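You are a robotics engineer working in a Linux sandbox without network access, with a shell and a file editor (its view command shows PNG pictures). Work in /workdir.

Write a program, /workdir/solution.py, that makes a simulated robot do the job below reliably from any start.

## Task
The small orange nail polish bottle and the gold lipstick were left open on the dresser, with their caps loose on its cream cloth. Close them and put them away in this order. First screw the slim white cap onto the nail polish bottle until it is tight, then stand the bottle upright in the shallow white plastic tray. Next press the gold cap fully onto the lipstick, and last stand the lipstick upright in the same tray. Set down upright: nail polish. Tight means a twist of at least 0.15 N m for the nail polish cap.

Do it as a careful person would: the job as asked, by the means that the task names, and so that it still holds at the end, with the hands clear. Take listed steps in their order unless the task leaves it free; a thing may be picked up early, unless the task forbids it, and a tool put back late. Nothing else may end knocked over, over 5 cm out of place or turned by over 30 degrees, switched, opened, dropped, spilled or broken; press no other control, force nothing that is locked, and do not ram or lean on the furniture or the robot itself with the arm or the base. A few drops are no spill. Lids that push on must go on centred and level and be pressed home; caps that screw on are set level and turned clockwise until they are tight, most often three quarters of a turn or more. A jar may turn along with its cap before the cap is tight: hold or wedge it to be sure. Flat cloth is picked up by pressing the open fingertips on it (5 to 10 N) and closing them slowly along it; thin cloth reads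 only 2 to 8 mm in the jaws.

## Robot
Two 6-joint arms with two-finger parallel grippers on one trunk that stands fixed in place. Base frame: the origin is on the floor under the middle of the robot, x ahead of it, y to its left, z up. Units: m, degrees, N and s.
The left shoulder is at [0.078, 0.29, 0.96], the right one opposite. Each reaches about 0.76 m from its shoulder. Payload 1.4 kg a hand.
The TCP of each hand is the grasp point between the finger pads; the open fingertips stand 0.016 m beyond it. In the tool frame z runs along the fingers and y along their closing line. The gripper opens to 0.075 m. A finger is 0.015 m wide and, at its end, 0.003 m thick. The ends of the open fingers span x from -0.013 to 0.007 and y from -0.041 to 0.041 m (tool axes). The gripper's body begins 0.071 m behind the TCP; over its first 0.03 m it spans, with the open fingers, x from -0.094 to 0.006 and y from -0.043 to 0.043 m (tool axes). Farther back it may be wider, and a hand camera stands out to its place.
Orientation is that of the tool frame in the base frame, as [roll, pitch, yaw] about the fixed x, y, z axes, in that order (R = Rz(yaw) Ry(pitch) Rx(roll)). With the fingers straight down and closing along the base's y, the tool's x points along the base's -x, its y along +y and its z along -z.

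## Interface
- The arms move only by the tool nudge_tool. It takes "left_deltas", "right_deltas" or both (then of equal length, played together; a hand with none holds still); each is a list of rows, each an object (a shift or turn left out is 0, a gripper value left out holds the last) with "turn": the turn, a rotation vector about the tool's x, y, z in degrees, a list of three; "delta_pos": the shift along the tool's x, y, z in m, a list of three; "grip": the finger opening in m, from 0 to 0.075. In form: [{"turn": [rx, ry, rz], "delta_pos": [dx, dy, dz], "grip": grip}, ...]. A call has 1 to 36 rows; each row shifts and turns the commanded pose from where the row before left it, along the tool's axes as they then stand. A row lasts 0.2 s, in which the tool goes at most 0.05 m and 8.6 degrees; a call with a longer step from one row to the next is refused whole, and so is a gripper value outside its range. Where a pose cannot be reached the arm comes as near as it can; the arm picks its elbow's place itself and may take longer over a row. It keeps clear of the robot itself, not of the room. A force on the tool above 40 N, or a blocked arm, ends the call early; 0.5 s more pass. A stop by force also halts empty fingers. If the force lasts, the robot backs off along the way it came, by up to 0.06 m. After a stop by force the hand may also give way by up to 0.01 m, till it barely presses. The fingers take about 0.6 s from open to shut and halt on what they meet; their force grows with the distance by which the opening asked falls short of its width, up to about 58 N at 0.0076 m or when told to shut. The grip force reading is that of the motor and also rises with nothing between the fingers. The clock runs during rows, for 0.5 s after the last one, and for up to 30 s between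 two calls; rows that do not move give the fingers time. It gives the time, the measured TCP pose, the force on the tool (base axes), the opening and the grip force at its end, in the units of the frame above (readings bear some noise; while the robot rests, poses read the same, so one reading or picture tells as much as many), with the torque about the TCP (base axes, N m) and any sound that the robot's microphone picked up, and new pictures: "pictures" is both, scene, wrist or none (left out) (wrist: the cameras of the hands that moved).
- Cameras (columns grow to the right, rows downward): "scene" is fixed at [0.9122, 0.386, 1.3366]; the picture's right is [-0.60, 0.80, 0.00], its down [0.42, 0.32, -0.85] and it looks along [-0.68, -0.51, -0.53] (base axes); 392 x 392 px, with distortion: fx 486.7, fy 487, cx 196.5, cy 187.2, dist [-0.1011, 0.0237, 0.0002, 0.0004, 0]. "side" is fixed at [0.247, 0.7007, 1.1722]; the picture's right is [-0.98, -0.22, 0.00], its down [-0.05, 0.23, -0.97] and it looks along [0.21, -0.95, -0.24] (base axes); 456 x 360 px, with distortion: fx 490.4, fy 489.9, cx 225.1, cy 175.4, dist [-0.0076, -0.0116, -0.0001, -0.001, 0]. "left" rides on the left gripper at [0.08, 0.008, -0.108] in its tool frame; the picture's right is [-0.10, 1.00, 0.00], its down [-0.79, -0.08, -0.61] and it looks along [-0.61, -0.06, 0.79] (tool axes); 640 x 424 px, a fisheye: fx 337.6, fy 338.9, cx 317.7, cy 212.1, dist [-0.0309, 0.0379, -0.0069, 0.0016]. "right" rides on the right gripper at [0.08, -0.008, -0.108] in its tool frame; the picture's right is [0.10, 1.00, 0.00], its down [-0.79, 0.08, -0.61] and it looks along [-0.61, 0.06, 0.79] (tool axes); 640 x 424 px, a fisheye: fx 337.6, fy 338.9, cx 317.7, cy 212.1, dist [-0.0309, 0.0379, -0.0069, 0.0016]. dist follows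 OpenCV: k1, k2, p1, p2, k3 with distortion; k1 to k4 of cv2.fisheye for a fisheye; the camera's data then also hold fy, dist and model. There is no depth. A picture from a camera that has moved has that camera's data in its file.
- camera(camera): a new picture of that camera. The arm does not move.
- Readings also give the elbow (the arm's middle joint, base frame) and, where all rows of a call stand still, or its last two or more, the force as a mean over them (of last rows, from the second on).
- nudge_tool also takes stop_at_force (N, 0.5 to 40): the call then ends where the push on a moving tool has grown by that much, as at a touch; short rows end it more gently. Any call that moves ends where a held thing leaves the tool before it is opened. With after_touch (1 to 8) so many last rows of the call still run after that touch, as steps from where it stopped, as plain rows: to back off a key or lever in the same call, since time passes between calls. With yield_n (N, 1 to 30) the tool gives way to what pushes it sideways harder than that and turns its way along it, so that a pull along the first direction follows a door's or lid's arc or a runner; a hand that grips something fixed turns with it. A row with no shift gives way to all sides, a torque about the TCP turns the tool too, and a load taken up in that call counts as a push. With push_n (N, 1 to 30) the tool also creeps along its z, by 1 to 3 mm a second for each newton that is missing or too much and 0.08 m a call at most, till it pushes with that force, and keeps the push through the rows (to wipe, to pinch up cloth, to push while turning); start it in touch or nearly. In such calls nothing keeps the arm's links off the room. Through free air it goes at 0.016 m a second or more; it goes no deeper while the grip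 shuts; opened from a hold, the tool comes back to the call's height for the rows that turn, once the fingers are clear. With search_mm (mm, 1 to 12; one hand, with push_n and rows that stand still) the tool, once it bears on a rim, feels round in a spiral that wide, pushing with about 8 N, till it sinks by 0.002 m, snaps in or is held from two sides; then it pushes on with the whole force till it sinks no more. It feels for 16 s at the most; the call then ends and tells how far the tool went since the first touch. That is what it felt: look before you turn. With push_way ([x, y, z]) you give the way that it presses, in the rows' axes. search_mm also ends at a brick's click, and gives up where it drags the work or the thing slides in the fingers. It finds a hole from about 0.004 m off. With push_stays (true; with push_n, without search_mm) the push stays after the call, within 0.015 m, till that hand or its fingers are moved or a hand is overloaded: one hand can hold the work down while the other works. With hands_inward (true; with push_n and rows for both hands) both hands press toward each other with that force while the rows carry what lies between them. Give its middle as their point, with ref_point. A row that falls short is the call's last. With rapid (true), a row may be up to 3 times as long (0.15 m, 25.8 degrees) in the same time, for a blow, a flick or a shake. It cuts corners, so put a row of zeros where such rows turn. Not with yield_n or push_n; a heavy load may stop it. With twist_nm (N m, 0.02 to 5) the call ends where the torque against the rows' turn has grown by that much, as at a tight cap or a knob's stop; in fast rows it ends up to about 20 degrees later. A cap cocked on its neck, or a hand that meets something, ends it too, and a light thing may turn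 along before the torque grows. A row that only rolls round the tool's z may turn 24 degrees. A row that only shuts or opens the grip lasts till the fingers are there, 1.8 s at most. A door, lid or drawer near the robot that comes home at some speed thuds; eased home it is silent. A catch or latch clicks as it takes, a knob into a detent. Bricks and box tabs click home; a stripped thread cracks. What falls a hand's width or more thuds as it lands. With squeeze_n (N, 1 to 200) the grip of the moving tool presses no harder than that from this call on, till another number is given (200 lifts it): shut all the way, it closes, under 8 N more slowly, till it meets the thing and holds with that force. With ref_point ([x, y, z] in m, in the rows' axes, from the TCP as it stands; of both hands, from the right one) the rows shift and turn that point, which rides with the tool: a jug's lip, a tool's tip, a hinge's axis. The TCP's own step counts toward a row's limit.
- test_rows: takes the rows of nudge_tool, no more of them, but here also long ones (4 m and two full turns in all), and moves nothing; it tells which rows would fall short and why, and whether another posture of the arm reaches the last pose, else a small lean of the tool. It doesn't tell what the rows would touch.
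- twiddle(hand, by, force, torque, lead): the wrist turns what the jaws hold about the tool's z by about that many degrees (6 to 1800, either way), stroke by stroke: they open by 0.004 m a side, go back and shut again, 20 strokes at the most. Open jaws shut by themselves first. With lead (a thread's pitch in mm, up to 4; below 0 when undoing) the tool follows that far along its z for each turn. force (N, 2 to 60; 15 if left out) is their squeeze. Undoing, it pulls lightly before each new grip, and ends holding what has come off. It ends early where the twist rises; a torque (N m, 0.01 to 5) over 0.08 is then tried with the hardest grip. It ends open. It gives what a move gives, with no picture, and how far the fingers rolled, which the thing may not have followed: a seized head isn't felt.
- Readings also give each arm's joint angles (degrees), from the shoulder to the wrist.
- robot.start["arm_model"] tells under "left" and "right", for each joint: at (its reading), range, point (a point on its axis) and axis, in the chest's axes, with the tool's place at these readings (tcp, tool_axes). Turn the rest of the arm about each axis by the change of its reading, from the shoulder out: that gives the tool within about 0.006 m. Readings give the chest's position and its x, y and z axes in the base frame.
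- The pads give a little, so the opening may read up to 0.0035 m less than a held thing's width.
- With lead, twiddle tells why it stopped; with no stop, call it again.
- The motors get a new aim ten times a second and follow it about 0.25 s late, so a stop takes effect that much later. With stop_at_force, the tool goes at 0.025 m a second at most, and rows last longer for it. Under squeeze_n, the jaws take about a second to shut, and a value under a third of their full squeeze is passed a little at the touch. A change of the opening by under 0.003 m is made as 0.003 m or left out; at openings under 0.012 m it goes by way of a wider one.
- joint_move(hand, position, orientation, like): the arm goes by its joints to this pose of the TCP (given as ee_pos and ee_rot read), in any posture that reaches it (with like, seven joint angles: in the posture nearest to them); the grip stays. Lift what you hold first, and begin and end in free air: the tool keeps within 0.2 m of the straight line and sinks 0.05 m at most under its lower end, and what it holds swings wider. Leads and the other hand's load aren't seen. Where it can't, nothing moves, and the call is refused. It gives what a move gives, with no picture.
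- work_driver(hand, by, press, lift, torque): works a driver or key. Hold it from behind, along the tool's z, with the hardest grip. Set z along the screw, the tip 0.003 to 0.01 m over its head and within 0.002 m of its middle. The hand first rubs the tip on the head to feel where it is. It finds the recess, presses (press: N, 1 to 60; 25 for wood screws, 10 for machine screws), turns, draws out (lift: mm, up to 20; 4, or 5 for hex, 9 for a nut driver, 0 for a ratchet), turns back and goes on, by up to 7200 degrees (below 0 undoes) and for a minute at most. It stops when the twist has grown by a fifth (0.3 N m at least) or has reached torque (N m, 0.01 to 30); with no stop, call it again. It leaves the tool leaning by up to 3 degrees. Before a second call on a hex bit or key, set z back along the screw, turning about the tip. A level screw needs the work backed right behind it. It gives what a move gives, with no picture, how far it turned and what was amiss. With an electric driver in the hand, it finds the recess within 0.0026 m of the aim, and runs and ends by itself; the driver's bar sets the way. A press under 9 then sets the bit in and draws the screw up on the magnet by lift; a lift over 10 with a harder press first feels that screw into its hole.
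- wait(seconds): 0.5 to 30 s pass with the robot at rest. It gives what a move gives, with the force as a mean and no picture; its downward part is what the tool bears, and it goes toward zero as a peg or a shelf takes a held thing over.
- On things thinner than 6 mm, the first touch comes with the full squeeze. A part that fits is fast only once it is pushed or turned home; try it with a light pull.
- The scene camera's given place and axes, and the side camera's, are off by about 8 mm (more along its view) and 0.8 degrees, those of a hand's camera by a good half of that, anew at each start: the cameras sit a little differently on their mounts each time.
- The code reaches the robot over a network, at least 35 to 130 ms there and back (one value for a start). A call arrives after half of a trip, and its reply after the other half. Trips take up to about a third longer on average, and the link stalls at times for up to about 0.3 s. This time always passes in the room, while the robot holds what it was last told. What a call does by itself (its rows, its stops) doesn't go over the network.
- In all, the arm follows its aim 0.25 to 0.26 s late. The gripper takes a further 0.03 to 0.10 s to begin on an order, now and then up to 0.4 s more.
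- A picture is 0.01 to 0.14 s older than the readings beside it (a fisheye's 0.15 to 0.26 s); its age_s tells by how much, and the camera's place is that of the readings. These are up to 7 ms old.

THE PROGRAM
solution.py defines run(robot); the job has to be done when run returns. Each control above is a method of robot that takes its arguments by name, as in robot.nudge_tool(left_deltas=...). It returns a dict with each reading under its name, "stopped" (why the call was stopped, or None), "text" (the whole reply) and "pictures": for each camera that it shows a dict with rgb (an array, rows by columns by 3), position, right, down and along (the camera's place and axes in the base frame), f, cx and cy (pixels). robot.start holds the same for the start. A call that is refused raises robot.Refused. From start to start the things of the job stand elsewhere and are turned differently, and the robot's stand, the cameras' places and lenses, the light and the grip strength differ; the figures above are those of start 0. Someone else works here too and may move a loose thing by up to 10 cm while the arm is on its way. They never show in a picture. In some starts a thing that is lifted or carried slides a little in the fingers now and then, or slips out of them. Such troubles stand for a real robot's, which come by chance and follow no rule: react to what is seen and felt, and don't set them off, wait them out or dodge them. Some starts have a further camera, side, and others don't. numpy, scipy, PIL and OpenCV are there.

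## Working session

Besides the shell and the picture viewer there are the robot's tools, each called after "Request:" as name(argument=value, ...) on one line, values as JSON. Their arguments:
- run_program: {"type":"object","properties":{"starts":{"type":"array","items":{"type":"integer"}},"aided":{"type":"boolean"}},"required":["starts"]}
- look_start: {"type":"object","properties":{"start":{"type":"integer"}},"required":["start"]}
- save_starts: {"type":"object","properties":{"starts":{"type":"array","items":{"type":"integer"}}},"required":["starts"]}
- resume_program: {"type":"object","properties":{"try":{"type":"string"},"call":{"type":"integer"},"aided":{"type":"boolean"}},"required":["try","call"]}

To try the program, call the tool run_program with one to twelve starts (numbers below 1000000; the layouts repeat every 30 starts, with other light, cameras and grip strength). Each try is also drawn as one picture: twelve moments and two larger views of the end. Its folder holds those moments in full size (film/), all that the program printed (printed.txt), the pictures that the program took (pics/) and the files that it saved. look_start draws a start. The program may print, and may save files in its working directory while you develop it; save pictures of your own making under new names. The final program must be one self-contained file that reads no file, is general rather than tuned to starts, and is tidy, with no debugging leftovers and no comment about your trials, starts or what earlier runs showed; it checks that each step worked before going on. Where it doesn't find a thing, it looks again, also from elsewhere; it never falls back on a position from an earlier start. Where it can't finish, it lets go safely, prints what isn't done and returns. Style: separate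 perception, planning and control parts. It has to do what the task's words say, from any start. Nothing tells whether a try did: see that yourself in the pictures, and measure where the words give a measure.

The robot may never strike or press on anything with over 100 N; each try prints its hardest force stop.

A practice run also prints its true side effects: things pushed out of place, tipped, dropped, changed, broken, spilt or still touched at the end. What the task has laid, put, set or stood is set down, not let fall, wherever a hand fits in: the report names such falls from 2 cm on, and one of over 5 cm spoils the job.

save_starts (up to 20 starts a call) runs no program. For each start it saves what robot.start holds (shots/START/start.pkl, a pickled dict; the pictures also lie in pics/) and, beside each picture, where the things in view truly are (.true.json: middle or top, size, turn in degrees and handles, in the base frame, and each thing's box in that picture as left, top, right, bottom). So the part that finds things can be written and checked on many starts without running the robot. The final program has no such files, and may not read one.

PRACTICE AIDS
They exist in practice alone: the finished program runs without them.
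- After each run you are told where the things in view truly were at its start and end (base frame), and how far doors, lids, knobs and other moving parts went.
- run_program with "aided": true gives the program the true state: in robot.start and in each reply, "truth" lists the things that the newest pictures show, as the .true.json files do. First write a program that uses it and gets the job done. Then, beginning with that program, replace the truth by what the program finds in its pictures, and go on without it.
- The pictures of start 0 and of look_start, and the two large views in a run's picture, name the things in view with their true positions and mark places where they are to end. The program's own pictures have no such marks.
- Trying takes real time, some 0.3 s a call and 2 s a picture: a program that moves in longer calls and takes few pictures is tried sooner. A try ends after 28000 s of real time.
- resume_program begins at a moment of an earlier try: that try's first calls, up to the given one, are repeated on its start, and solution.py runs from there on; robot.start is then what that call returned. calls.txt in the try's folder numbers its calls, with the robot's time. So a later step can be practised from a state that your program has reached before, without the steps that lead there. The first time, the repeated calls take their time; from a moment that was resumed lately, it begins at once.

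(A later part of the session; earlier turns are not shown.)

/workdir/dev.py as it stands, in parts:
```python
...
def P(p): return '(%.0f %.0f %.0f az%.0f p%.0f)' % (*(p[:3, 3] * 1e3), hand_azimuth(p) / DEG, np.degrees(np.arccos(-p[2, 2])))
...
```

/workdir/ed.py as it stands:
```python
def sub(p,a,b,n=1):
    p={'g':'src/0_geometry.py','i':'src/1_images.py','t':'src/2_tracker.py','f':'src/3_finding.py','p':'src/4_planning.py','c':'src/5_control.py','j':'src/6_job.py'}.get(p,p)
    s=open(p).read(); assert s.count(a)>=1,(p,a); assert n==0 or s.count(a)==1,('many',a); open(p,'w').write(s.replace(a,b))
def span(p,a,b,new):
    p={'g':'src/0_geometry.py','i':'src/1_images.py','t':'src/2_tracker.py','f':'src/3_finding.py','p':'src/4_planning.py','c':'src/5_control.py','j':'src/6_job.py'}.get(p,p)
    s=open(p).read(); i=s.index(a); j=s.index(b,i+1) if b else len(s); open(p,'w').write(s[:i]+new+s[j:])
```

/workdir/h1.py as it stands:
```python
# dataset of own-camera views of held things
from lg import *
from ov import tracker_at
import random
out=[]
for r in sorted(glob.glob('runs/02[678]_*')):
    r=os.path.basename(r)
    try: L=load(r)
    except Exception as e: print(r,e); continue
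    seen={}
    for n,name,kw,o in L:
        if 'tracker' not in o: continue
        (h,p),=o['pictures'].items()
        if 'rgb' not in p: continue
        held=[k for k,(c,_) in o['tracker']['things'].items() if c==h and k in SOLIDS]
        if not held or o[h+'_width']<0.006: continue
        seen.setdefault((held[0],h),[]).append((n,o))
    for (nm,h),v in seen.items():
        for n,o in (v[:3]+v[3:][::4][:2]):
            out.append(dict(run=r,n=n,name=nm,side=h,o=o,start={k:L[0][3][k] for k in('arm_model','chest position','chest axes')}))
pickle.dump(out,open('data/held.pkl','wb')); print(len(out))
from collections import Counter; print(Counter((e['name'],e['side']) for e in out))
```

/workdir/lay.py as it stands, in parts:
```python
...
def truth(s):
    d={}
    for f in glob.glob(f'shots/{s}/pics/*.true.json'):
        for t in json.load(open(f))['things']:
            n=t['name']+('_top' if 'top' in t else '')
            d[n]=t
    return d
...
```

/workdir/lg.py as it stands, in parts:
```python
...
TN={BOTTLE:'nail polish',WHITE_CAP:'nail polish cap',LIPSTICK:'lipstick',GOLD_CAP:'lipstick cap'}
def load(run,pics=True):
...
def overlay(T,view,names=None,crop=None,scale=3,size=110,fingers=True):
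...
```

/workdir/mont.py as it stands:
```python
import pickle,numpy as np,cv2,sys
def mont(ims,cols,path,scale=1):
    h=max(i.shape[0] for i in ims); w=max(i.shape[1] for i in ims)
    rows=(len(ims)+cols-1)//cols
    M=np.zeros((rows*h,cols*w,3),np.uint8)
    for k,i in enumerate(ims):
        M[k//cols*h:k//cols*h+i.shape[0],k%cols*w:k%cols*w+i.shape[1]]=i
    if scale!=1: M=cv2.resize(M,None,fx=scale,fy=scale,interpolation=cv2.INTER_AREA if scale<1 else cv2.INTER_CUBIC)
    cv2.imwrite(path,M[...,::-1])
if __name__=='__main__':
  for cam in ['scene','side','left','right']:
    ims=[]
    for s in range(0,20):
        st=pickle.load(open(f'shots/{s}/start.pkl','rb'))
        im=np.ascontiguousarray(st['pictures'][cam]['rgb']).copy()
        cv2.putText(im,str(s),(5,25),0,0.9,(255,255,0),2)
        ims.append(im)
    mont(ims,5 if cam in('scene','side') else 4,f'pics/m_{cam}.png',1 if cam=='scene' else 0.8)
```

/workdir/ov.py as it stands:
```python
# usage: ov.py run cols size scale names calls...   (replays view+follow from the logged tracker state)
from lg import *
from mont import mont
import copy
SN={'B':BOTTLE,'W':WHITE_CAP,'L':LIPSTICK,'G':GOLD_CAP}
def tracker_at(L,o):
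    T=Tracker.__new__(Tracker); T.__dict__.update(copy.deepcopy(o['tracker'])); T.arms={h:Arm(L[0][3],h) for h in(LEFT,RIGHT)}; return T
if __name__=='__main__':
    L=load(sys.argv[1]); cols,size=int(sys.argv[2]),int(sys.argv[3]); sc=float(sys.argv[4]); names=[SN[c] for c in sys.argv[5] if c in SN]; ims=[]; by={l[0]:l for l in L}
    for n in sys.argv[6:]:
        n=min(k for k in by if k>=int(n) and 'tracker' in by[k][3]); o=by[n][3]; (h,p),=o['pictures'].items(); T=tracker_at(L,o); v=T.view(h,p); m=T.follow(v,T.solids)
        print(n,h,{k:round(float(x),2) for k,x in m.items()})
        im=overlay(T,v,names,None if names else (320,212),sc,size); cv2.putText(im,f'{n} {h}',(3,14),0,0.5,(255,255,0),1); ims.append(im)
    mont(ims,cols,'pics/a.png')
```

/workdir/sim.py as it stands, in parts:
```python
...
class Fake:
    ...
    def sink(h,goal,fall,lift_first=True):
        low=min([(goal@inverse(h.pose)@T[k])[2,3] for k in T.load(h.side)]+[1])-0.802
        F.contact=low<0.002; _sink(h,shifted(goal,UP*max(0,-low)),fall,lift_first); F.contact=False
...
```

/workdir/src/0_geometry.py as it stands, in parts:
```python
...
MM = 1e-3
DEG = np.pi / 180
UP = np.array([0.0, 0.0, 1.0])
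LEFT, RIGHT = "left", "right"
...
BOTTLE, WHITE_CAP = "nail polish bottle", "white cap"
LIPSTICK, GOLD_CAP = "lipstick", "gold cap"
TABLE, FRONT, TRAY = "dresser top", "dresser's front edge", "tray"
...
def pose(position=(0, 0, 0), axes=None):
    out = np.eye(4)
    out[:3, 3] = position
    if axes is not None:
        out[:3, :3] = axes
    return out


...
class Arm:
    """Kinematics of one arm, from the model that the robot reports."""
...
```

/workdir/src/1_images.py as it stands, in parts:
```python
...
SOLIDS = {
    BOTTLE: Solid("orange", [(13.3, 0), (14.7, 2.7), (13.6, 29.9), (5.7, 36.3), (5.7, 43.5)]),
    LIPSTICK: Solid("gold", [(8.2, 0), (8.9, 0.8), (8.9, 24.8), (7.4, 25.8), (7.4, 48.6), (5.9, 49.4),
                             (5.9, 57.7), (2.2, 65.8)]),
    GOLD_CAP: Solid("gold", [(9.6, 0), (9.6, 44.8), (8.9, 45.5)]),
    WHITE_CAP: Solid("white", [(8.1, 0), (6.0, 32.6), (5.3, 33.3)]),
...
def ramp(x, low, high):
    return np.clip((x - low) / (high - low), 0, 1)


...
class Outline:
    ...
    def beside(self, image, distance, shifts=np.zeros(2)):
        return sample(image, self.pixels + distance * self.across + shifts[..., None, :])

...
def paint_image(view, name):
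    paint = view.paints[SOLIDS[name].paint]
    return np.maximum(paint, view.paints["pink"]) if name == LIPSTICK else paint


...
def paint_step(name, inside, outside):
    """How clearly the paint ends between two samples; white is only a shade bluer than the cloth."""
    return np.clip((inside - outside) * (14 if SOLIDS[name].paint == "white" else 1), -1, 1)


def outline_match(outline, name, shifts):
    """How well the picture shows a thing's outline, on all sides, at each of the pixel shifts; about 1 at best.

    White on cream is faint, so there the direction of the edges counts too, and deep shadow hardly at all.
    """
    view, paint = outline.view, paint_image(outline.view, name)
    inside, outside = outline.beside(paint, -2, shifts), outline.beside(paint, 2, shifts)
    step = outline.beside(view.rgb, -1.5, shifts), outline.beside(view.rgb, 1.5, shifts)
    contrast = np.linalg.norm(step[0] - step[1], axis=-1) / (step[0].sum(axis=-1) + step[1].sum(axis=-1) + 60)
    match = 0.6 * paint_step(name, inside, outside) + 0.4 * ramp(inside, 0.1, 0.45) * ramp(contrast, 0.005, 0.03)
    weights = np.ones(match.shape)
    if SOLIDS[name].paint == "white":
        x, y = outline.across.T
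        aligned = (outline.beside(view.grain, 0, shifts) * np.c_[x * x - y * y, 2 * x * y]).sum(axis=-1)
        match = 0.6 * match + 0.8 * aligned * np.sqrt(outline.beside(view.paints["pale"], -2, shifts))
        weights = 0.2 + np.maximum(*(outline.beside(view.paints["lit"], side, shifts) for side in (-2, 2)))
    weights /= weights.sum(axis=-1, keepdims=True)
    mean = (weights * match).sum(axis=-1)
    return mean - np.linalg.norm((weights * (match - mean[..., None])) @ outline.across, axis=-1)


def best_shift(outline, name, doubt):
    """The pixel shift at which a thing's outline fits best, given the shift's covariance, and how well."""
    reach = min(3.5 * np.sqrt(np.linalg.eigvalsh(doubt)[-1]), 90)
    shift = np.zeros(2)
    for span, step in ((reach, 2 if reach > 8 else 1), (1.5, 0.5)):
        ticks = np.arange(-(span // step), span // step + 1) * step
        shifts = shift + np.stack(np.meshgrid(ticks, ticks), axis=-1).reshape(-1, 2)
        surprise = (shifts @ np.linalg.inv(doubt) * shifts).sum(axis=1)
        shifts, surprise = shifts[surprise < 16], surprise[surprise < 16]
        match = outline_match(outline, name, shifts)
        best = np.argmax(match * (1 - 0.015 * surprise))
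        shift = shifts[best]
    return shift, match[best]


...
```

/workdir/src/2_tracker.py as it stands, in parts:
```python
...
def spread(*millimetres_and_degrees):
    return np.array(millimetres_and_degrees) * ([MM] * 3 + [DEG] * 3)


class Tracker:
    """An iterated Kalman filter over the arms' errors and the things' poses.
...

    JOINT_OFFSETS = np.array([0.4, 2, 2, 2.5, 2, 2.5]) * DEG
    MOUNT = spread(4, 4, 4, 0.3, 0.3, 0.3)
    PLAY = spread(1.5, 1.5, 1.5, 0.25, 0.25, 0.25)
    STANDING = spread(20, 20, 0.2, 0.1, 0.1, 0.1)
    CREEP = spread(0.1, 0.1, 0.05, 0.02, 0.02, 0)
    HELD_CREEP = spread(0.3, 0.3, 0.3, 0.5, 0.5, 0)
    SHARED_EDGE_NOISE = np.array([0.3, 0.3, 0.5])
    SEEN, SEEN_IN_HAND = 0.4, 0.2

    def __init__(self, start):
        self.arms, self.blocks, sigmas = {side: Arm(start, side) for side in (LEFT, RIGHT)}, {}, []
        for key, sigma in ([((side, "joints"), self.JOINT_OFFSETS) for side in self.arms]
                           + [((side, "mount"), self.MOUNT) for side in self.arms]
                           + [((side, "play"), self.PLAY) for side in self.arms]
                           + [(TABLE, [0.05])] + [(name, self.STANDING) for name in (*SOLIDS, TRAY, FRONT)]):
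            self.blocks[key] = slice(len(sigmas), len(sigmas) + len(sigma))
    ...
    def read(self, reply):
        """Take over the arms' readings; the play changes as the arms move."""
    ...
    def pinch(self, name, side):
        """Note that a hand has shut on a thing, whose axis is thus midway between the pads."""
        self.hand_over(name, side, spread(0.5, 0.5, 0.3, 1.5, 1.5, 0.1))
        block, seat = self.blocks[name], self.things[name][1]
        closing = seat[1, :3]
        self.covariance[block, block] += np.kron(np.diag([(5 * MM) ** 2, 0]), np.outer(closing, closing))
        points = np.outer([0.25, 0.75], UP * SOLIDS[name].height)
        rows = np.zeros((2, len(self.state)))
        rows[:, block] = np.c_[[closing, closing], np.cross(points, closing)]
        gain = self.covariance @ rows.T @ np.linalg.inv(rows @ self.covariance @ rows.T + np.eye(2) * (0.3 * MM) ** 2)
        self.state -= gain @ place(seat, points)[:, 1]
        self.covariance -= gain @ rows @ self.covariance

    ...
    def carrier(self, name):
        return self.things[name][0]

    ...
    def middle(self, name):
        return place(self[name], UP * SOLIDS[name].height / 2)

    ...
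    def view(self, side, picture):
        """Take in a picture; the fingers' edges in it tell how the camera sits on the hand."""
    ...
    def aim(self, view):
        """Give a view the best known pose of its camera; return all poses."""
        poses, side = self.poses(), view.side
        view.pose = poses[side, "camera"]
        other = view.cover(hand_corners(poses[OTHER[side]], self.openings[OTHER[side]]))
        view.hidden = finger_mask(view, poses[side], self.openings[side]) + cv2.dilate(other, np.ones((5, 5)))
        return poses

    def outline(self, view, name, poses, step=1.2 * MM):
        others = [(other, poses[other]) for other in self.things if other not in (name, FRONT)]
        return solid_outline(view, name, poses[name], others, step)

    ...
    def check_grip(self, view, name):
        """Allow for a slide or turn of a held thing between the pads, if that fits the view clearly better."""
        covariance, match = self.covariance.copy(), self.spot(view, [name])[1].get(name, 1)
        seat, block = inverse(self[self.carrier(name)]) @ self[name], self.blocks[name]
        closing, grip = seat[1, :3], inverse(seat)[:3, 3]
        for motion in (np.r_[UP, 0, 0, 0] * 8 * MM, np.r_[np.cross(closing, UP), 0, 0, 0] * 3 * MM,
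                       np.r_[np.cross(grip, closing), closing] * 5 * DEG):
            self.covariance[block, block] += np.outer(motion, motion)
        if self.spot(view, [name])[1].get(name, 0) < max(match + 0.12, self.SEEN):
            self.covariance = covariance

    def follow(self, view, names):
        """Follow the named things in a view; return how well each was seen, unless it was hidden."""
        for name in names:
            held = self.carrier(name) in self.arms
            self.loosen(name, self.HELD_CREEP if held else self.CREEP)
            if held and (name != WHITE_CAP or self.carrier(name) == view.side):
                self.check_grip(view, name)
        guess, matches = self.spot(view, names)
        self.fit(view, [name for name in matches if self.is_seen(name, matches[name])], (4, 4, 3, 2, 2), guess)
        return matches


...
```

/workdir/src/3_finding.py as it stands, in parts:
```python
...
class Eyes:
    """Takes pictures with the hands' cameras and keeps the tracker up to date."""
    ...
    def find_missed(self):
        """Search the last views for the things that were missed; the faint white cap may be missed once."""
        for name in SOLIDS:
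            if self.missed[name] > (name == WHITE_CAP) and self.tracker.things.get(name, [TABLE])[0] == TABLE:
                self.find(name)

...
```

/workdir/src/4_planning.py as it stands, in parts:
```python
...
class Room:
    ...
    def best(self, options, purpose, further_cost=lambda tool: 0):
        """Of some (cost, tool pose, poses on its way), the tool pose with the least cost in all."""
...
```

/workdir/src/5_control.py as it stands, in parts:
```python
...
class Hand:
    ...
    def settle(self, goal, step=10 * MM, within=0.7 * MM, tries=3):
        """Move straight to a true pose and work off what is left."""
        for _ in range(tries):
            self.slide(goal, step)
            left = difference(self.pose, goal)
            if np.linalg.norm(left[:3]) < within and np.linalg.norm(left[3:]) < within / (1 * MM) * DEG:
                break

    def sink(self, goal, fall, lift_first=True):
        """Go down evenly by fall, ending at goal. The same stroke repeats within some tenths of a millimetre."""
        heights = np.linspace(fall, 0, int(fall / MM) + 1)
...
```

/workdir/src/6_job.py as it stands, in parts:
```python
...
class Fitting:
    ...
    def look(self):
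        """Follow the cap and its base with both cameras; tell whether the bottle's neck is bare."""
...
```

```bash
cd /workdir && export OMP_NUM_THREADS=1 && sed -i "s/o\[h+'_width'\]/o['tracker']['openings'][h]/" h1.py && time python3 h1.py && cat > h2.py <<'EOF'
from lg import *
import copy
D=pickle.load(open('data/held.pkl','rb'))
def mk(e):
    T=Tracker.__new__(Tracker); T.__dict__.update(copy.deepcopy(e['o']['tracker'])); T.arms={h:Arm(e['start'],h) for h in(LEFT,RIGHT)}; return T
rows=[]
for e in D:
    T=mk(e); h=e['side']; nm=e['name']; v=T.view(h,e['o']['pictures'][h]); m=T.follow(v,[nm]); P=T.aim(v); cur=[];gr=[]
    for dz in np.arange(-20,21,1)*MM:
        Q=dict(P); 
        for k in [nm]+T.load(nm): Q[k]=P[k]@pose(UP*dz)
        o,share=T.outline(v,nm,Q,2*MM)
        if len(o.points)<4: cur.append(-1); gr.append(-1); continue
        sh=np.array([[x,y] for x in(-1,0,1) for y in(-1,0,1)],float)
        cur.append(outline_match(o,nm,sh).max())
        x,y=o.across.T; al=(o.beside(v.grain,0,sh)*np.c_[x*x-y*y,2*x*y]).sum(-1)
        gr.append(al.mean(-1).max())
    rows.append(dict(run=e['run'],n=e['n'],name=nm,side=h,m=m.get(nm),cur=np.array(cur),gr=np.array(gr)))
pickle.dump(rows,open('data/held_scores.pkl','wb'))
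EOF
time python3 h2.py; cat > h3.py <<'EOF'
import pickle,numpy as np
rows=pickle.load(open('data/held_scores.pkl','rb'))
far=np.abs(np.arange(-20,21))>=4; near=np.abs(np.arange(-20,21))<=1
for key in sorted({(r['name'],r['side']) for r in rows}):
    R=[r for r in rows if (r['name'],r['side'])==key and r['m'] is not None]; print(key,len(R))
    for lab,f in (('cur',lambda r:r['cur']),('grain',lambda r:r['gr']),('mix',lambda r:0.5*r['cur']+0.5*r['gr'])):
        if not R: continue
        t=np.array([f(r)[near].max() for r in R]); w=np.array([f(r)[far].max() for r in R])
        print('  ',lab,'true',np.percentile(t,[0,5,50]).round(2),'margin',np.percentile(t-w,[0,5,25,50]).round(2), [(R[i]['run'][1:3]+'_'+R[i]['run'][9:],R[i]['n']) for i in np.argsort(t-w)[:3]])
EOF
python3 h3.py
```

```text
373
Counter({('white cap', 'left'): 103, ('nail polish bottle', 'left'): 101, ('gold cap', 'left'): 95, ('nail polish bottle', 'right'): 53, ('lipstick', 'left'): 21})
('gold cap', 'left') 95
   cur true [0.2  0.29 0.43] margin [-0.26 -0.01  0.07  0.12] [('27_135', 226), ('27_0', 253), ('28_144', 222)]
   grain true [0.39 0.81 0.9 ] margin [-0.41  0.34  0.44  0.52] [('28_143', 236), ('28_144', 222), ('27_135', 226)]
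   mix true [0.37 0.55 0.65] margin [-0.22  0.25  0.3   0.33] [('28_143', 236), ('28_144', 222), ('27_135', 226)]
('lipstick', 'left') 21
   cur true [0.65 0.73 0.9 ] margin [0.3  0.32 0.36 0.4 ] [('28_141', 289), ('28_138', 239), ('28_147', 334)]
   grain true [0.87 0.9  0.95] margin [0.04 0.11 0.17 0.2 ] [('27_135', 242), ('27_0', 269), ('27_104', 226)]
   mix true [0.78 0.82 0.92] margin [0.27 0.29 0.31 0.33] [('27_135', 242), ('28_147', 334), ('27_0', 269)]
('nail polish bottle', 'left') 101
   cur true [0.02 0.04 0.15] margin [-0.23 -0.07  0.02  0.08] [('27_139', 58), ('27_139', 61), ('27_139', 78)]
   grain true [0.08 0.57 0.78] margin [-0.41 -0.05  0.18  0.29] [('27_129', 106), ('27_139', 58), ('28_129', 85)]
   mix true [0.07 0.31 0.48] margin [-0.27 -0.01  0.11  0.2 ] [('27_139', 58), ('27_129', 106), ('28_129', 85)]
('nail polish bottle', 'right') 53
   cur true [0.2  0.49 0.66] margin [-0.07 -0.02  0.02  0.05] [('26_13', 141), ('28_129', 169), ('26_115', 143)]
   grain true [0.31 0.8  0.9 ] margin [-0.29 -0.04  0.01  0.02] [('28_129', 169), ('26_115', 143), ('28_138', 152)]
   mix true [0.26 0.66 0.78] margin [-0.16 -0.02  0.02  0.04] [('28_129', 169), ('26_115', 143), ('26_13', 141)]
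('white cap', 'left') 103
   cur true [0.14 0.37 0.67] margin [-0.37 -0.07  0.09  0.19] [('28_144', 33), ('28_144', 39), ('28_139', 36)]
   grain true [0.45 0.53 0.69] margin [-0.11  0.02  0.18  0.25] [('28_144', 39), ('28_144', 33), ('28_139', 24)]
   mix true [0.3  0.48 0.67] margin [-0.24  0.    0.16  0.2 ] [('28_144', 33), ('28_144', 39), ('28_139', 36)]
real	0m22.464s
user	0m17.507s
sys	0m1.516s

real	1m54.940s
user	1m54.440s
sys	0m0.592s
```

```bash
cd /workdir && export OMP_NUM_THREADS=1 && cat > h4.py <<'EOF'
from lg import *
import copy
from mont import mont
D=pickle.load(open('data/held.pkl','rb'))
def mk(e):
    T=Tracker.__new__(Tracker); T.__dict__.update(copy.deepcopy(e['o']['tracker'])); T.arms={h:Arm(e['start'],h) for h in(LEFT,RIGHT)}; return T
ims=[]
for a in sys.argv[1:]:
    r,s,n=a.split(':'); e=[e for e in D if e['run']==f'0{r}_start{s}' and e['n']==int(n)][0]
    T=mk(e); h=e['side']; nm=e['name']; v=T.view(h,e['o']['pictures'][h]); m=T.follow(v,[nm]); print(a,m)
    im=overlay(T,v,[nm],None,1.8,220); cv2.putText(im,a,(3,14),0,0.5,(255,255,0),1); ims.append(im)
mont(ims,3,'pics/a.png')
EOF
python3 h4.py 28:144:33 28:139:36 28:139:24 27:139:58 27:129:106 28:129:85
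```

```text
28:144:33 {'white cap': np.float64(0.717616924047106)}
28:139:36 {'white cap': np.float64(0.5277566289951952)}
28:139:24 {'white cap': np.float64(0.5086067168192979)}
27:139:58 {'nail polish bottle': np.float64(0.0600075393690748)}
27:129:106 {'nail polish bottle': np.float64(0.09634809171594393)}
28:129:85 {'nail polish bottle': np.float64(0.050426316000402316)}
```

View /workdir/pics/a.png

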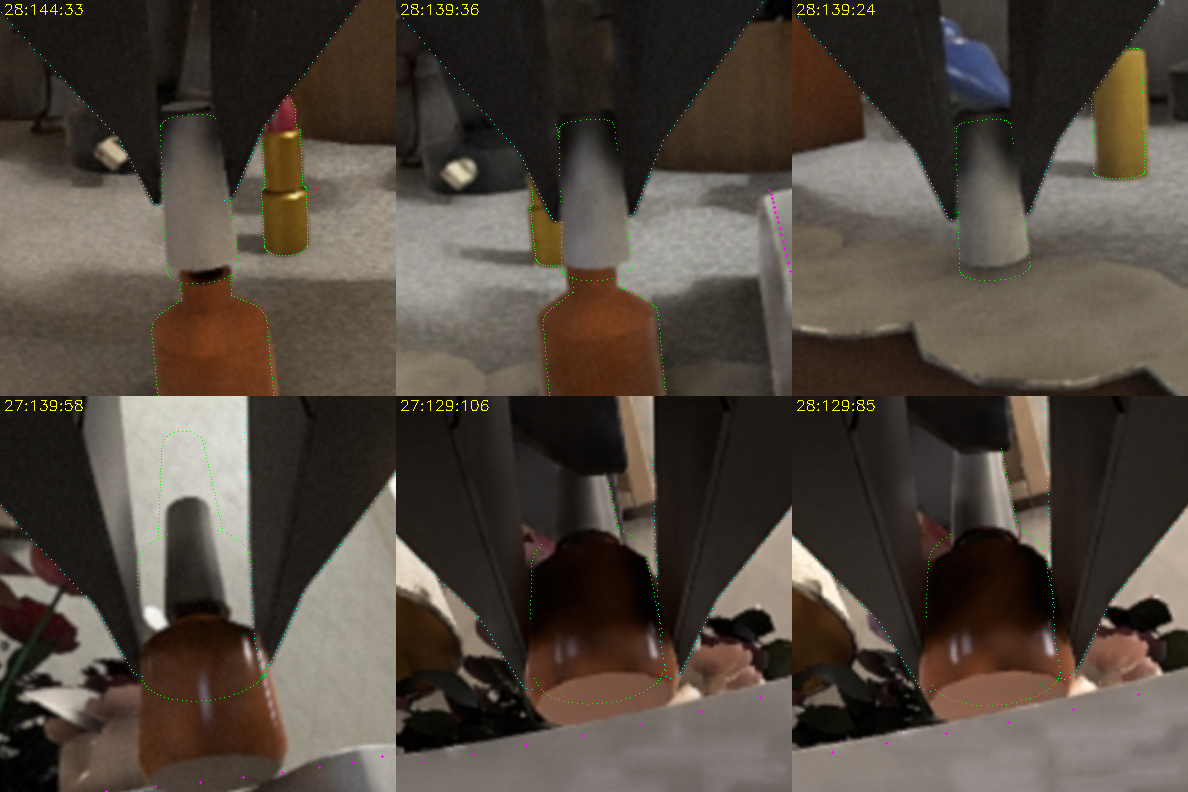

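```bash
cd /workdir && export OMP_NUM_THREADS=1 && cat > m1.py <<'EOF'
# per-view features of outlines over pixel shifts
from lg import *
from ov import tracker_at
part=int(sys.argv[1]); out=[]
t=np.arange(-16,17); SH=np.stack(np.meshgrid(t,t),-1).reshape(-1,2).astype(float)
for r in sorted(glob.glob('runs/02[78]_*'))[part::2]:
    r=os.path.basename(r); L=load(r); k=0
    for n,name,kw,o in L:
        if 'tracker' not in o: continue
        (h,p),=o['pictures'].items(); k+=1
        if 'rgb' not in p or k%3 or n>300 or (r=='028_start140') or (r=='028_start143' and n>222): continue
        T=tracker_at(L,o); v=T.view(h,p); m=T.follow(v,T.solids); P=T.aim(v)
        for nm in m:
            ol,share=T.outline(v,nm,P,2*MM)
            if len(ol.points)<6: continue
            c=T.carrier(nm); c=T.carrier(c) if c in SOLIDS else c
            x,y=ol.across.T; paint=paint_image(v,nm); f=lambda a:a.astype(np.float16)
            step=ol.beside(v.rgb,-1.5,SH),ol.beside(v.rgb,1.5,SH)
            out.append(dict(run=r,n=n,name=nm,kind='table' if c==TABLE else 'own' if c==h else 'other',across=ol.across,m=m[nm],px=np.linalg.norm(ol.gain,axis=1).mean()/1e3,
              inside=f(ol.beside(paint,-2,SH)),outside=f(ol.beside(paint,2,SH)),contrast=f(np.linalg.norm(step[0]-step[1],axis=-1)/(step[0].sum(-1)+step[1].sum(-1)+60)),
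              aligned=f((ol.beside(v.grain,0,SH)*np.c_[x*x-y*y,2*x*y]).sum(-1)),pale=f(ol.beside(v.paints['pale'],-2,SH)),lit_in=f(ol.beside(v.paints['lit'],-2,SH)),lit_out=f(ol.beside(v.paints['lit'],2,SH))))
pickle.dump(out,open(f'data/match{part}.pkl','wb')); print(len(out))
EOF
(python3 m1.py 0 & python3 m1.py 1; wait); ls -la data/match*; free -g
```

```text
650
745
-rw-r--r-- 1 agent agent 564408652 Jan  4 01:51 data/match0.pkl
-rw-r--r-- 1 agent agent 636317931 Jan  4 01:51 data/match1.pkl
               total        used        free      shared  buff/cache   available
Mem:               3           0           1           0           2           3
Swap:              0           0           0
```

```bash
cd /workdir && export OMP_NUM_THREADS=1 && cat > m2.py <<'EOF'
from lg import *
t=np.arange(-16,17); SH=np.stack(np.meshgrid(t,t),-1).reshape(-1,2).astype(float)
def total(match,weights,across,k=1):
    weights=weights/weights.sum(-1,keepdims=True); mean=(weights*match).sum(-1)
    return mean-k*np.linalg.norm((weights*(match-mean[...,None]))@across,axis=-1)
def variants(e):
    g=lambda k:e[k].astype(np.float32); nm=e['name']; white=nm==WHITE_CAP
    ins,al,pale,li,lo=g('inside'),g('aligned'),g('pale'),g('lit_in'),g('lit_out')
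    col=0.6*paint_step(nm,ins,g('outside'))+0.4*ramp(ins,0.1,0.45)*ramp(g('contrast'),0.005,0.03)
    one=np.ones(col.shape); w=0.2+np.maximum(li,lo); body=pale if white else ins; ac=e['across']
    pl=np.sqrt(np.maximum(body,1-li))
    yield 'old',total(0.6*col+0.8*al*np.sqrt(pale),w,ac) if white else total(col,one,ac)
    yield 'A',total(0.55*col+0.6*al*pl,w,ac)
    yield 'B',total(0.4*col+0.7*al*pl,w,ac)
    yield 'C',total(0.4*col+0.7*al*(0.5+0.5*pl),w,ac)
    yield 'D',total(0.4*col+0.7*al,w,ac)
res=[]
for part in(0,1):
    D=pickle.load(open(f'data/match{part}.pkl','rb'))
    for e in D:
        r={k:e[k] for k in('run','n','name','kind','px')}
        for lab,s in variants(e):
            b=s.argmax(); d=np.linalg.norm(SH-SH[b],axis=1); r[lab]=(s[b],s[b]-s[d>max(4,3*e['px'])].max(),SH[b],s[d>12].max())
        res.append(r)
    del D
pickle.dump(res,open('data/mres.pkl','wb'))
for key in sorted({(r['name'],r['kind']) for r in res}):
    R=[r for r in res if (r['name'],r['kind'])==key]; print(key,len(R))
    for lab in [k for k in R[0] if k not in('run','n','name','kind','px')]:
        a=np.array([[r[lab][0],r[lab][1],np.linalg.norm(r[lab][2]),r[lab][3]] for r in R])
        print('  %-4s'%lab,'best',np.percentile(a[:,0],[0,5,50]).round(2),'margin',np.percentile(a[:,1],[5,25,50]).round(2),'off>3px',(a[:,2]>3).sum(),'far',np.percentile(a[:,3],[50,95]).round(2))
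EOF
python3 m2.py
```

```text
('gold cap', 'other') 58
  old  best [0.68 0.68 0.76] margin [0.05 0.21 0.25] off>3px 6 far [0.42 0.76]
  A    best [0.57 0.62 0.73] margin [0.09 0.23 0.33] off>3px 6 far [0.23 0.65]
  B    best [0.49 0.56 0.67] margin [0.09 0.23 0.33] off>3px 7 far [0.21 0.6 ]
  C    best [0.49 0.56 0.67] margin [0.09 0.21 0.3 ] off>3px 7 far [0.22 0.6 ]
  D    best [0.49 0.56 0.67] margin [0.09 0.18 0.25] off>3px 7 far [0.26 0.59]
('gold cap', 'own') 55
  old  best [0.19 0.33 0.44] margin [0.01 0.04 0.08] off>3px 18 far [0.32 0.47]
  A    best [0.55 0.64 0.8 ] margin [0.02 0.31 0.36] off>3px 3 far [0.4  0.55]
  B    best [0.54 0.63 0.81] margin [0.02 0.32 0.37] off>3px 3 far [0.38 0.52]
  C    best [0.52 0.63 0.81] margin [0.02 0.31 0.36] off>3px 3 far [0.38 0.53]
  D    best [0.52 0.63 0.81] margin [0.03 0.27 0.34] off>3px 4 far [0.4  0.54]
('gold cap', 'table') 268
  old  best [0.   0.   0.96] margin [0.   0.1  0.35] off>3px 45 far [0.46 0.61]
  A    best [-0.02  0.02  1.02] margin [0.01 0.17 0.39] off>3px 42 far [0.45 0.66]
  B    best [-0.03  0.03  0.97] margin [0.01 0.18 0.36] off>3px 44 far [0.4  0.62]
  C    best [-0.03  0.02  0.97] margin [0.01 0.16 0.3 ] off>3px 48 far [0.39 0.61]
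  D    best [-0.06  0.03  0.98] margin [0.01 0.15 0.25] off>3px 46 far [0.39 0.63]
('lipstick', 'other') 13
  old  best [0.99 0.99 1.  ] margin [0.22 0.25 0.31] off>3px 0 far [0.67 0.76]
  A    best [1.1  1.1  1.12] margin [0.26 0.31 0.33] off>3px 0 far [0.53 0.67]
  B    best [1.04 1.04 1.06] margin [0.25 0.29 0.3 ] off>3px 0 far [0.47 0.6 ]
  C    best [1.04 1.04 1.06] margin [0.25 0.29 0.3 ] off>3px 0 far [0.47 0.6 ]
  D    best [1.04 1.05 1.06] margin [0.2  0.28 0.3 ] off>3px 0 far [0.47 0.6 ]
('lipstick', 'own') 4
  old  best [0.47 0.49 0.77] margin [0.11 0.25 0.36] off>3px 1 far [0.4  0.47]
  A    best [0.79 0.8  0.96] margin [0.14 0.32 0.4 ] off>3px 1 far [0.45 0.51]
  B    best [0.83 0.83 0.93] margin [0.17 0.31 0.38] off>3px 1 far [0.44 0.5 ]
  C    best [0.83 0.83 0.93] margin [0.17 0.31 0.38] off>3px 1 far [0.47 0.5 ]
  D    best [0.83 0.83 0.93] margin [0.16 0.31 0.38] off>3px 1 far [0.5  0.55]
('lipstick', 'table') 358
  old  best [0.   0.03 0.94] margin [0.   0.14 0.19] off>3px 31 far [0.55 0.72]
  A    best [-0.04  0.15  0.99] margin [0.02 0.17 0.23] off>3px 31 far [0.56 0.75]
  B    best [-0.05  0.17  0.93] margin [0.02 0.16 0.22] off>3px 31 far [0.53 0.7 ]
  C    best [-0.05  0.17  0.93] margin [0.03 0.15 0.2 ] off>3px 29 far [0.54 0.71]
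  D    best [-0.06  0.19  0.94] margin [0.04 0.14 0.18] off>3px 30 far [0.56 0.73]
('nail polish bottle', 'other') 66
  old  best [0.16 0.47 0.79] margin [0.06 0.1  0.14] off>3px 16 far [0.42 0.55]
  A    best [0.19 0.57 0.85] margin [0.05 0.11 0.15] off>3px 17 far [0.49 0.61]
  B    best [0.18 0.53 0.79] margin [0.06 0.11 0.15] off>3px 17 far [0.45 0.58]
  C    best [0.38 0.63 0.83] margin [0.07 0.11 0.15] off>3px 10 far [0.45 0.61]
  D    best [0.5  0.7  0.87] margin [0.07 0.1  0.12] off>3px 8 far [0.48 0.65]
('nail polish bottle', 'own') 46
  old  best [0.   0.09 0.22] margin [0.   0.06 0.1 ] off>3px 15 far [0.1 0.5]
  A    best [0.   0.35 0.57] margin [0.02 0.12 0.2 ] off>3px 9 far [0.29 0.62]
  B    best [0.   0.38 0.58] margin [0.03 0.12 0.21] off>3px 9 far [0.3  0.58]
  C    best [0.   0.43 0.63] margin [0.04 0.14 0.22] off>3px 10 far [0.33 0.59]
  D    best [0.01 0.48 0.69] margin [0.03 0.15 0.21] off>3px 11 far [0.37 0.63]
('nail polish bottle', 'table') 194
  old  best [0.   0.49 0.86] margin [0.05 0.23 0.32] off>3px 8 far [0.37 0.47]
  A    best [0.09 0.56 0.98] margin [0.07 0.25 0.35] off>3px 7 far [0.39 0.5 ]
  B    best [0.11 0.53 0.93] margin [0.08 0.23 0.33] off>3px 7 far [0.36 0.48]
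  C    best [0.12 0.63 0.94] margin [0.11 0.23 0.29] off>3px 6 far [0.39 0.48]
  D    best [0.13 0.72 0.96] margin [0.1  0.2  0.28] off>3px 4 far [0.41 0.52]
('white cap', 'other') 80
  old  best [0.27 0.54 0.81] margin [0.04 0.09 0.21] off>3px 13 far [0.48 0.82]
  A    best [0.23 0.45 0.67] margin [0.02 0.06 0.18] off>3px 13 far [0.4  0.69]
  B    best [0.26 0.41 0.64] margin [0.04 0.09 0.18] off>3px 14 far [0.37 0.63]
  C    best [0.27 0.41 0.64] margin [0.03 0.08 0.17] off>3px 13 far [0.38 0.63]
  D    best [0.29 0.42 0.65] margin [0.02 0.08 0.17] off>3px 16 far [0.39 0.67]
('white cap', 'own') 66
  old  best [0.39 0.45 0.71] margin [0.04 0.13 0.21] off>3px 26 far [0.41 0.69]
  A    best [0.34 0.44 0.61] margin [0.02 0.13 0.2 ] off>3px 21 far [0.36 0.58]
  B    best [0.34 0.46 0.62] margin [0.03 0.13 0.21] off>3px 22 far [0.34 0.53]
  C    best [0.34 0.48 0.63] margin [0.02 0.13 0.2 ] off>3px 20 far [0.33 0.54]
  D    best [0.36 0.5  0.64] margin [0.03 0.13 0.21] off>3px 21 far [0.35 0.54]
('white cap', 'table') 187
  old  best [0.05 0.53 0.94] margin [0.07 0.2  0.31] off>3px 17 far [0.46 0.71]
  A    best [-0.01  0.42  0.77] margin [0.04 0.16 0.25] off>3px 22 far [0.38 0.59]
  B    best [-0.03  0.45  0.74] margin [0.06 0.17 0.24] off>3px 14 far [0.36 0.55]
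  C    best [-0.05  0.45  0.74] margin [0.06 0.17 0.24] off>3px 14 far [0.36 0.55]
  D    best [-0.07  0.45  0.74] margin [0.05 0.16 0.23] off>3px 15 far [0.36 0.54]
```

```bash
cd /workdir && python3 -c "
import pickle,numpy as np
res=pickle.load(open('data/mres.pkl','rb'))
for kind in('own','other'):
  print(kind,' '.join('%s:%s:%d old%s C%s;'%(r['run'][1:3],r['run'][9:],r['n'],r['old'][2].astype(int).tolist(),r['C'][2].astype(int).tolist()) for r in res if r['name']=='white cap' and r['kind']==kind and r['n']<75 and (np.linalg.norm(r['C'][2])>3 or np.linalg.norm(r['old'][2])>3)))
"; grep -E '^\[(1[5-9]|2[0-9]|3[0-9])\]' runs/028_start139/trace.txt | sed -E 's/L\([^;]*; G\([^;]*; //' | grep -E 'see|grip|gap|SLID' | cut -c1-120
```

```text
own 27:0:37 old[-3, 1] C[-3, 0]; 27:128:68 old[1, 3] C[1, 3]; 27:138:25 old[0, -4] C[0, -4]; 28:129:25 old[0, -7] C[0, -6]; 28:138:21 old[2, 3] C[0, -2]; 28:138:35 old[1, 4] C[1, 0]; 28:143:24 old[-1, -4] C[-1, -3]; 27:137:23 old[-2, -5] C[-2, -5]; 27:137:66 old[2, 3] C[2, 3]; 27:139:23 old[-1, -4] C[0, -3]; 28:130:22 old[-1, 0] C[-1, -5]; 28:139:24 old[0, 11] C[0, 5]; 28:139:36 old[0, 7] C[0, 7]; 28:139:67 old[2, 3] C[2, 3]; 28:141:25 old[0, -5] C[-1, -4]; 28:144:25 old[-1, -5] C[0, -3]; 28:144:39 old[2, 8] C[2, 8];
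other 27:0:29 old[8, -13] C[7, -13]; 27:0:41 old[7, 3] C[14, 4]; 27:135:28 old[-14, -14] C[-14, -14]; 27:138:31 old[-16, -7] C[-16, -7]; 27:138:60 old[16, 0] C[16, 0]; 28:129:31 old[-4, 0] C[-4, 0]; 28:138:27 old[-14, -11] C[-14, -10]; 28:138:60 old[15, -6] C[1, 1]; 28:143:30 old[-12, -15] C[-12, -15]; 27:137:29 old[12, 3] C[12, 3]; 28:144:31 old[-1, -9] C[-1, -8]; 28:144:63 old[13, -5] C[13, -5];
[17]    see l B(-); W(0.73) 607 145 811/0 d-2,0,-7/0
[19]    see l B(-); W(0.62) 607 145 812/0 d-2,-0,-6/0
[23] l grip t38.4 (607 144 823 az-16 p42)  F[-0.8, 0.7, -0.9] w0.0138
[24]    see l B(-); W(0.54) 607 145 812/1 d-4,-0,-10/1
[27]    see r B(0.96) 468 39 818/0 d-4,-1,-6/0; W(1.11) 607 145 832/1 d-3,-0,-8/1
[29]    see l B(0.85) 468 39 818/0 d-4,-1,-6/0; W(0.42) 467 39 879/0 d-4,-0,-8/1
[30]    see r B(0.99) 468 39 818/0 d-4,-1,-6/0; W(0.79) 467 39 880/0 d-4,-0,-7/1
[30]    gap [-1.07 -0.7  66.58]
[32]    see l B(0.88) 468 39 818/0 d-4,-1,-6/0; W(0.46) 468 38 859/0 d-4,0,-8/1
[33]    see r B(0.99) 468 39 818/0 d-4,-1,-6/0; W(0.32) 468 38 859/0 d-4,0,-8/1
[33]    gap [ 0.6  -0.47 46.1 ]
[36]    see l B(0.89) 469 39 818/0 d-3,0,-6/1; W(0.53) 468 38 855/1 d-4,1,-8/1
[37]    see r B(-); W(0.44) 469 38 856/1 d-3,1,-7/1
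[37]    gap [ 0.15 -1.12 42.8 ]
[39]    see l B(0.89) 469 39 818/0 d-3,-1,-6/0; W(0.45) 468 39 861/0 d-2,1,-5/1
```

```bash
cd /workdir && rm data/match?.pkl && cp -r src src_v2 && cat > /tmp/e.py <<'EOF'
import sys; sys.path.insert(0,'/workdir')
from ed import *
span('i','def outline_match(','def best_shift(','''def outline_match(outline, name, shifts):
    """How well the picture shows a thing's outline, on all sides, at each of the pixel shifts; about 1 at best.

    The paint counts, and the direction of the edges; what lies in deep shadow counts little.
    """
    view, paint, white = outline.view, paint_image(outline.view, name), SOLIDS[name].paint == "white"
    inside, outside = outline.beside(paint, -2, shifts), outline.beside(paint, 2, shifts)
    lit_inside, lit_outside = (outline.beside(view.paints["lit"], side, shifts) for side in (-2, 2))
    step = outline.beside(view.rgb, -1.5, shifts), outline.beside(view.rgb, 1.5, shifts)
    contrast = np.linalg.norm(step[0] - step[1], axis=-1) / (step[0].sum(axis=-1) + step[1].sum(axis=-1) + 60)
    painted = 0.6 * paint_step(name, inside, outside) + 0.4 * ramp(inside, 0.1, 0.45) * ramp(contrast, 0.005, 0.03)
    body = np.maximum(outline.beside(view.paints["pale"], -2, shifts) if white else inside, 1 - lit_inside)
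    x, y = outline.across.T
    aligned = (outline.beside(view.grain, 0, shifts) * np.c_[x * x - y * y, 2 * x * y]).sum(axis=-1)
    match = (0.4 * painted + 0.35 * aligned * (1 + np.sqrt(body))) * (1.25 if white else 1)
    weights = 0.2 + np.maximum(lit_inside, lit_outside)
    weights /= weights.sum(axis=-1, keepdims=True)
    mean = (weights * match).sum(axis=-1)
    return mean - np.linalg.norm((weights * (match - mean[..., None])) @ outline.across, axis=-1)


''')
sub('t','SEEN, SEEN_IN_HAND = 0.4, 0.2','SEEN, SEEN_IN_HAND = 0.42, 0.33')
sub('t','spread(0.5, 0.5, 0.3, 1.5, 1.5, 0.1)','spread(1, 1, 1.5, 1.5, 1.5, 0.1)')
sub('t','''    def follow(self, view, names):''','''    def shows_slides(self, view, name):
        """Whether a view can tell a slide: not of the faint cap from afar, nor of gold on gold."""
        if name == GOLD_CAP:
            return np.linalg.norm(self.middle(GOLD_CAP) - self.middle(LIPSTICK)) > 0.05
        return name != WHITE_CAP or self.carrier(name) == view.side

    def follow(self, view, names):''')
sub('t','if held and (name != WHITE_CAP or self.carrier(name) == view.side):','if held and self.shows_slides(view, name):')
sub('t','max(match + 0.12, self.SEEN)','max(match + 0.15, 0.5)')
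sub('f','''        """Search the last views for the things that were missed; the faint white cap may be missed once."""
        for name in SOLIDS:
            if self.missed''','''        """Search the last views for the things that were missed.

        The faint white cap may be missed once. The gold cap waits for the lipstick, which could be taken for it.
        """
        for name in SOLIDS:
            if name == GOLD_CAP and self.missed[LIPSTICK]:
                continue
            if self.missed''')
sub('c','''        """Move straight to a true pose and work off what is left."""''','''        """Move straight to a true pose and work off what is left, if need be by a stroke from above."""''')
sub('c','''/ (1 * MM) * DEG:
                break
''','''/ (1 * MM) * DEG:
                break
        if abs(left[2]) > 3.5 * MM:
            self.sink(goal, 10 * MM)
''')
EOF
python3 /tmp/e.py && export OMP_NUM_THREADS=1 && cat > s1.py <<'EOF'
# replay surveys: search scores for true/false candidates with the current matcher
from lg import *
from ov import tracker_at
for r in sorted(glob.glob('runs/02[678]_*'))[int(sys.argv[1])::2]:
    r=os.path.basename(r); L=load(r); T=Tracker(L[0][3]); pics=iter([])
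    class Rb:
        def camera(s,camera): return s.o
    rb=Rb(); E=Eyes(rb,T); out=[]; truth={}
    def spy(v,name,*a,f=search):
        w,s=f(v,name,*a)
        if w is not None and s>0.5: out.append('%s%d:%.2f%s'%(name[0].upper() if name!=BOTTLE else 'B',len(v),s,'' if TN[name] in truth and np.linalg.norm(w[:2,3]-truth[TN[name]][:2])<0.07 else '!FALSE'))
        return w,s
    keep=search; globals()['search']=spy
    import lg; lg.search=spy
    for n,name,kw,o in L[:10]:
        for t in o.get('truth') or []:
            if 'centre' in t: truth[t['name']]=np.array(t['centre'])
    for n,name,kw,o in L[1:10]:
        if name=='nudge_tool': T.read(o)
        elif kw['camera']==LEFT: rb.o=o; E.look(LEFT); E.find_missed(); out.append('|')
    lg.search=search=keep
    print(r[1:3],r[9:],*out,{k[0]:v for k,v in E.missed.items() if v})
EOF
(python3 s1.py 0 & python3 s1.py 1; wait)
```

```text
26 1 B1:0.87 L1:0.98 G1:1.03 W1:1.10 | W2:1.03 | | | {}
26 115 B1:0.90 L1:0.98 G1:1.03 W1:1.06 | W2:1.02 | | | {}
26 7 B1:0.82 L1:0.98 G1:1.03 W1:1.12 | W2:1.09 | | | {}
27 104 B1:0.96 L1:0.93 G1:1.03 W1:1.03 | W2:1.05 | | | {}
27 129 B1:0.74 L1:0.99 G1:0.86 W1:0.90 | W2:0.96 | | | {}
27 132 B1:0.84 L1:0.96 G1:1.03 W1:1.12 | W2:1.04 | | | {}
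27 137 B1:0.83 L1:0.95 G1:1.03 W1:1.03 | W2:0.97 | | | {}
27 139 B1:0.79 L1:0.97 G1:1.03 W1:1.02 | W2:0.88 | | | {}
28 130 B1:0.89 L1:0.99 G1:1.03 W1:1.06 | W2:0.94 | | | {}
28 139 B1:0.80 L1:0.97 G1:1.03 W1:1.01 | W2:0.94 | | | {}
28 141 B1:0.97 L1:0.98 G1:1.03 W1:1.05 | W2:0.93 | | | {}
28 144 B1:0.85 L1:0.98 G1:1.03 W1:1.03 | W2:0.89 | | | {}
28 147 B1:0.82 L1:0.97 G1:1.02 W1:0.95 | W2:0.80 | | | {}
26 0 B1:0.90 L1:0.99 G1:1.03 W1:1.07 | W2:1.02 | | | {'w': 1}
26 104 B1:0.96 L1:0.96 G1:1.03 W1:1.11 | W2:1.10 | | | {}
26 13 B1:0.84 L1:0.98 G1:1.03 W1:0.98 | W2:0.87 | | | {}
27 0 B1:0.91 L1:0.97 G1:1.03 W1:1.06 | W2:1.05 | | | {}
27 128 B1:0.93 L1:0.98 G1:1.03 W1:0.95 | W2:0.89 | | | {}
27 130 B1:0.84 L1:0.98 G1:1.03 W1:1.04 | W2:0.91 | | | {}
27 135 B1:0.63 L1:0.95 G1:1.03 W1:0.63 | B1:0.88 W2:0.71 | W3:0.71 | W3:0.91 | {}
27 138 B1:0.84 L1:0.97 G1:1.03 W1:0.99 | W2:0.78 | | | {}
28 129 B1:0.71 L1:0.88 G1:0.86 W1:0.86 | B1:0.89 W2:0.58 | W3:0.59 | W3:0.95 | {}
28 138 B1:0.85 L1:1.00 G1:1.02 W1:0.99 | W2:0.88 | | | {}
28 140 B1:0.63 W1:1.03 | B1:0.53!FALSE L1:0.60!FALSE W2:0.91 | L1:0.75!FALSE G1:0.83!FALSE | | {'n': 2, 'w': 1}
28 143 B1:0.95 L1:0.99 G1:1.03 W1:0.88 | W2:0.91 | | | {}
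28 146 B1:0.89 L1:0.93 G1:1.02 W1:1.03 | W2:0.91 | | | {}
```

```bash
cd /workdir && export OMP_NUM_THREADS=1 && cat > s2.py <<'EOF'
from lg import *
from ov import tracker_at
# final joint offsets per run
for r in sorted(glob.glob('runs/02[78]_*')):
    L=load(os.path.basename(r),False); o=[l[3] for l in L if 'tracker' in l[3]]; o=o[min(len(o)-1,45)]; T=tracker_at(L,o)
    print(r[14:],(T.state[T.blocks[LEFT,'joints']]/DEG).round(1),(T.state[T.blocks[RIGHT,'joints']]/DEG).round(1),round(T.table_height,3))
EOF
python3 s2.py
```

```text
0 [-1.1  0.8 -0.3  0.2 -0.5 -2.9] [ 0.6 -1.5  2.  -4.8 -1.   1. ] 0.796
104 [ 0.7 -0.3  1.3 -2.7 -0.8 -0.1] [-1.1  1.9 -1.1  2.4 -0.4 -4. ] 0.796
128 [ 0.1 -0.4  0.7 -1.1 -0.3 -0.7] [-0.9 -0.2  0.8 -0.3 -1.9 -0.1] 0.799
129 [-1.6  0.8 -1.   6.5 -0.2  2.2] [ 1.8 -3.1  2.7 -2.1  0.8 -0.2] 0.803
130 [-0.6  0.1  0.2  0.1  0.2  3.9] [ 0.3 -1.1  1.3 -2.1 -0.   1.5] 0.798
132 [-0.4  1.1 -0.9  4.  -0.5 -0.5] [ 0.3 -1.4  1.6  0.7  0.3 -3.3] 0.8
135 [ 0.2  0.2 -0.4  2.8  0.8 -2.7] [ 0.5  0.2 -0.   2.2  1.1 -2.4] 0.801
137 [ 0.7 -0.4  0.8 -3.8 -0.3  1.9] [-0.4  0.8 -0.5 -0.3  1.7  0.6] 0.798
138 [ 0.5 -0.3  0.8 -1.3  0.9 -3.2] [-0.4  0.9 -0.6  1.1 -0.3  2.8] 0.798
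139 [-0.2 -0.   0.6  0.4 -1.8 -4. ] [-0.1  0.2  0.6  0.8  1.  -2.7] 0.798
129 [-1.9  1.1 -0.6  5.8 -0.3  2.1] [ 2.1 -2.8  2.9 -2.6  0.9 -0.1] 0.801
130 [-0.3  0.1 -0.1  0.3  0.2  4. ] [ 0.2 -1.4  1.4 -1.8  0.1  1.4] 0.799
138 [ 0.6 -0.5  1.1 -1.4  1.  -3.1] [-0.4  0.7 -0.5  1.  -0.4  3.1] 0.798
139 [-0.3  0.1  0.7  0.2 -1.8 -3.9] [-0.   0.4  0.4  1.   1.1 -2.7] 0.797
140 [ 0.4  1.9 -4.3  9.6  1.9 -0.6] [0. 0. 0. 0. 0. 0.] 0.81
141 [ 0.2 -0.9  2.3 -3.9 -3.   2.6] [-1.9  1.5 -0.1  2.5 -1.3 -5.1] 0.795
143 [ 0.1  0.3  0.8  1.5 -0.9 -1.1] [ 0.6 -0.6  1.7  1.   2.6 -3.4] 0.797
144 [ 0.7  0.2  0.1  0.1  1.4 -0.5] [ 0.3  0.3  0.1  0.9  1.6 -0.4] 0.798
146 [ 0.6 -0.8  1.9 -5.9 -1.1 -1.6] [-1.   2.  -1.7  1.4  1.1  4.3] 0.795
147 [ 0.4 -0.4  1.1  1.  -0.2  1.6] [-1.1  0.7  0.3  3.9 -0.4  0.5] 0.798
```

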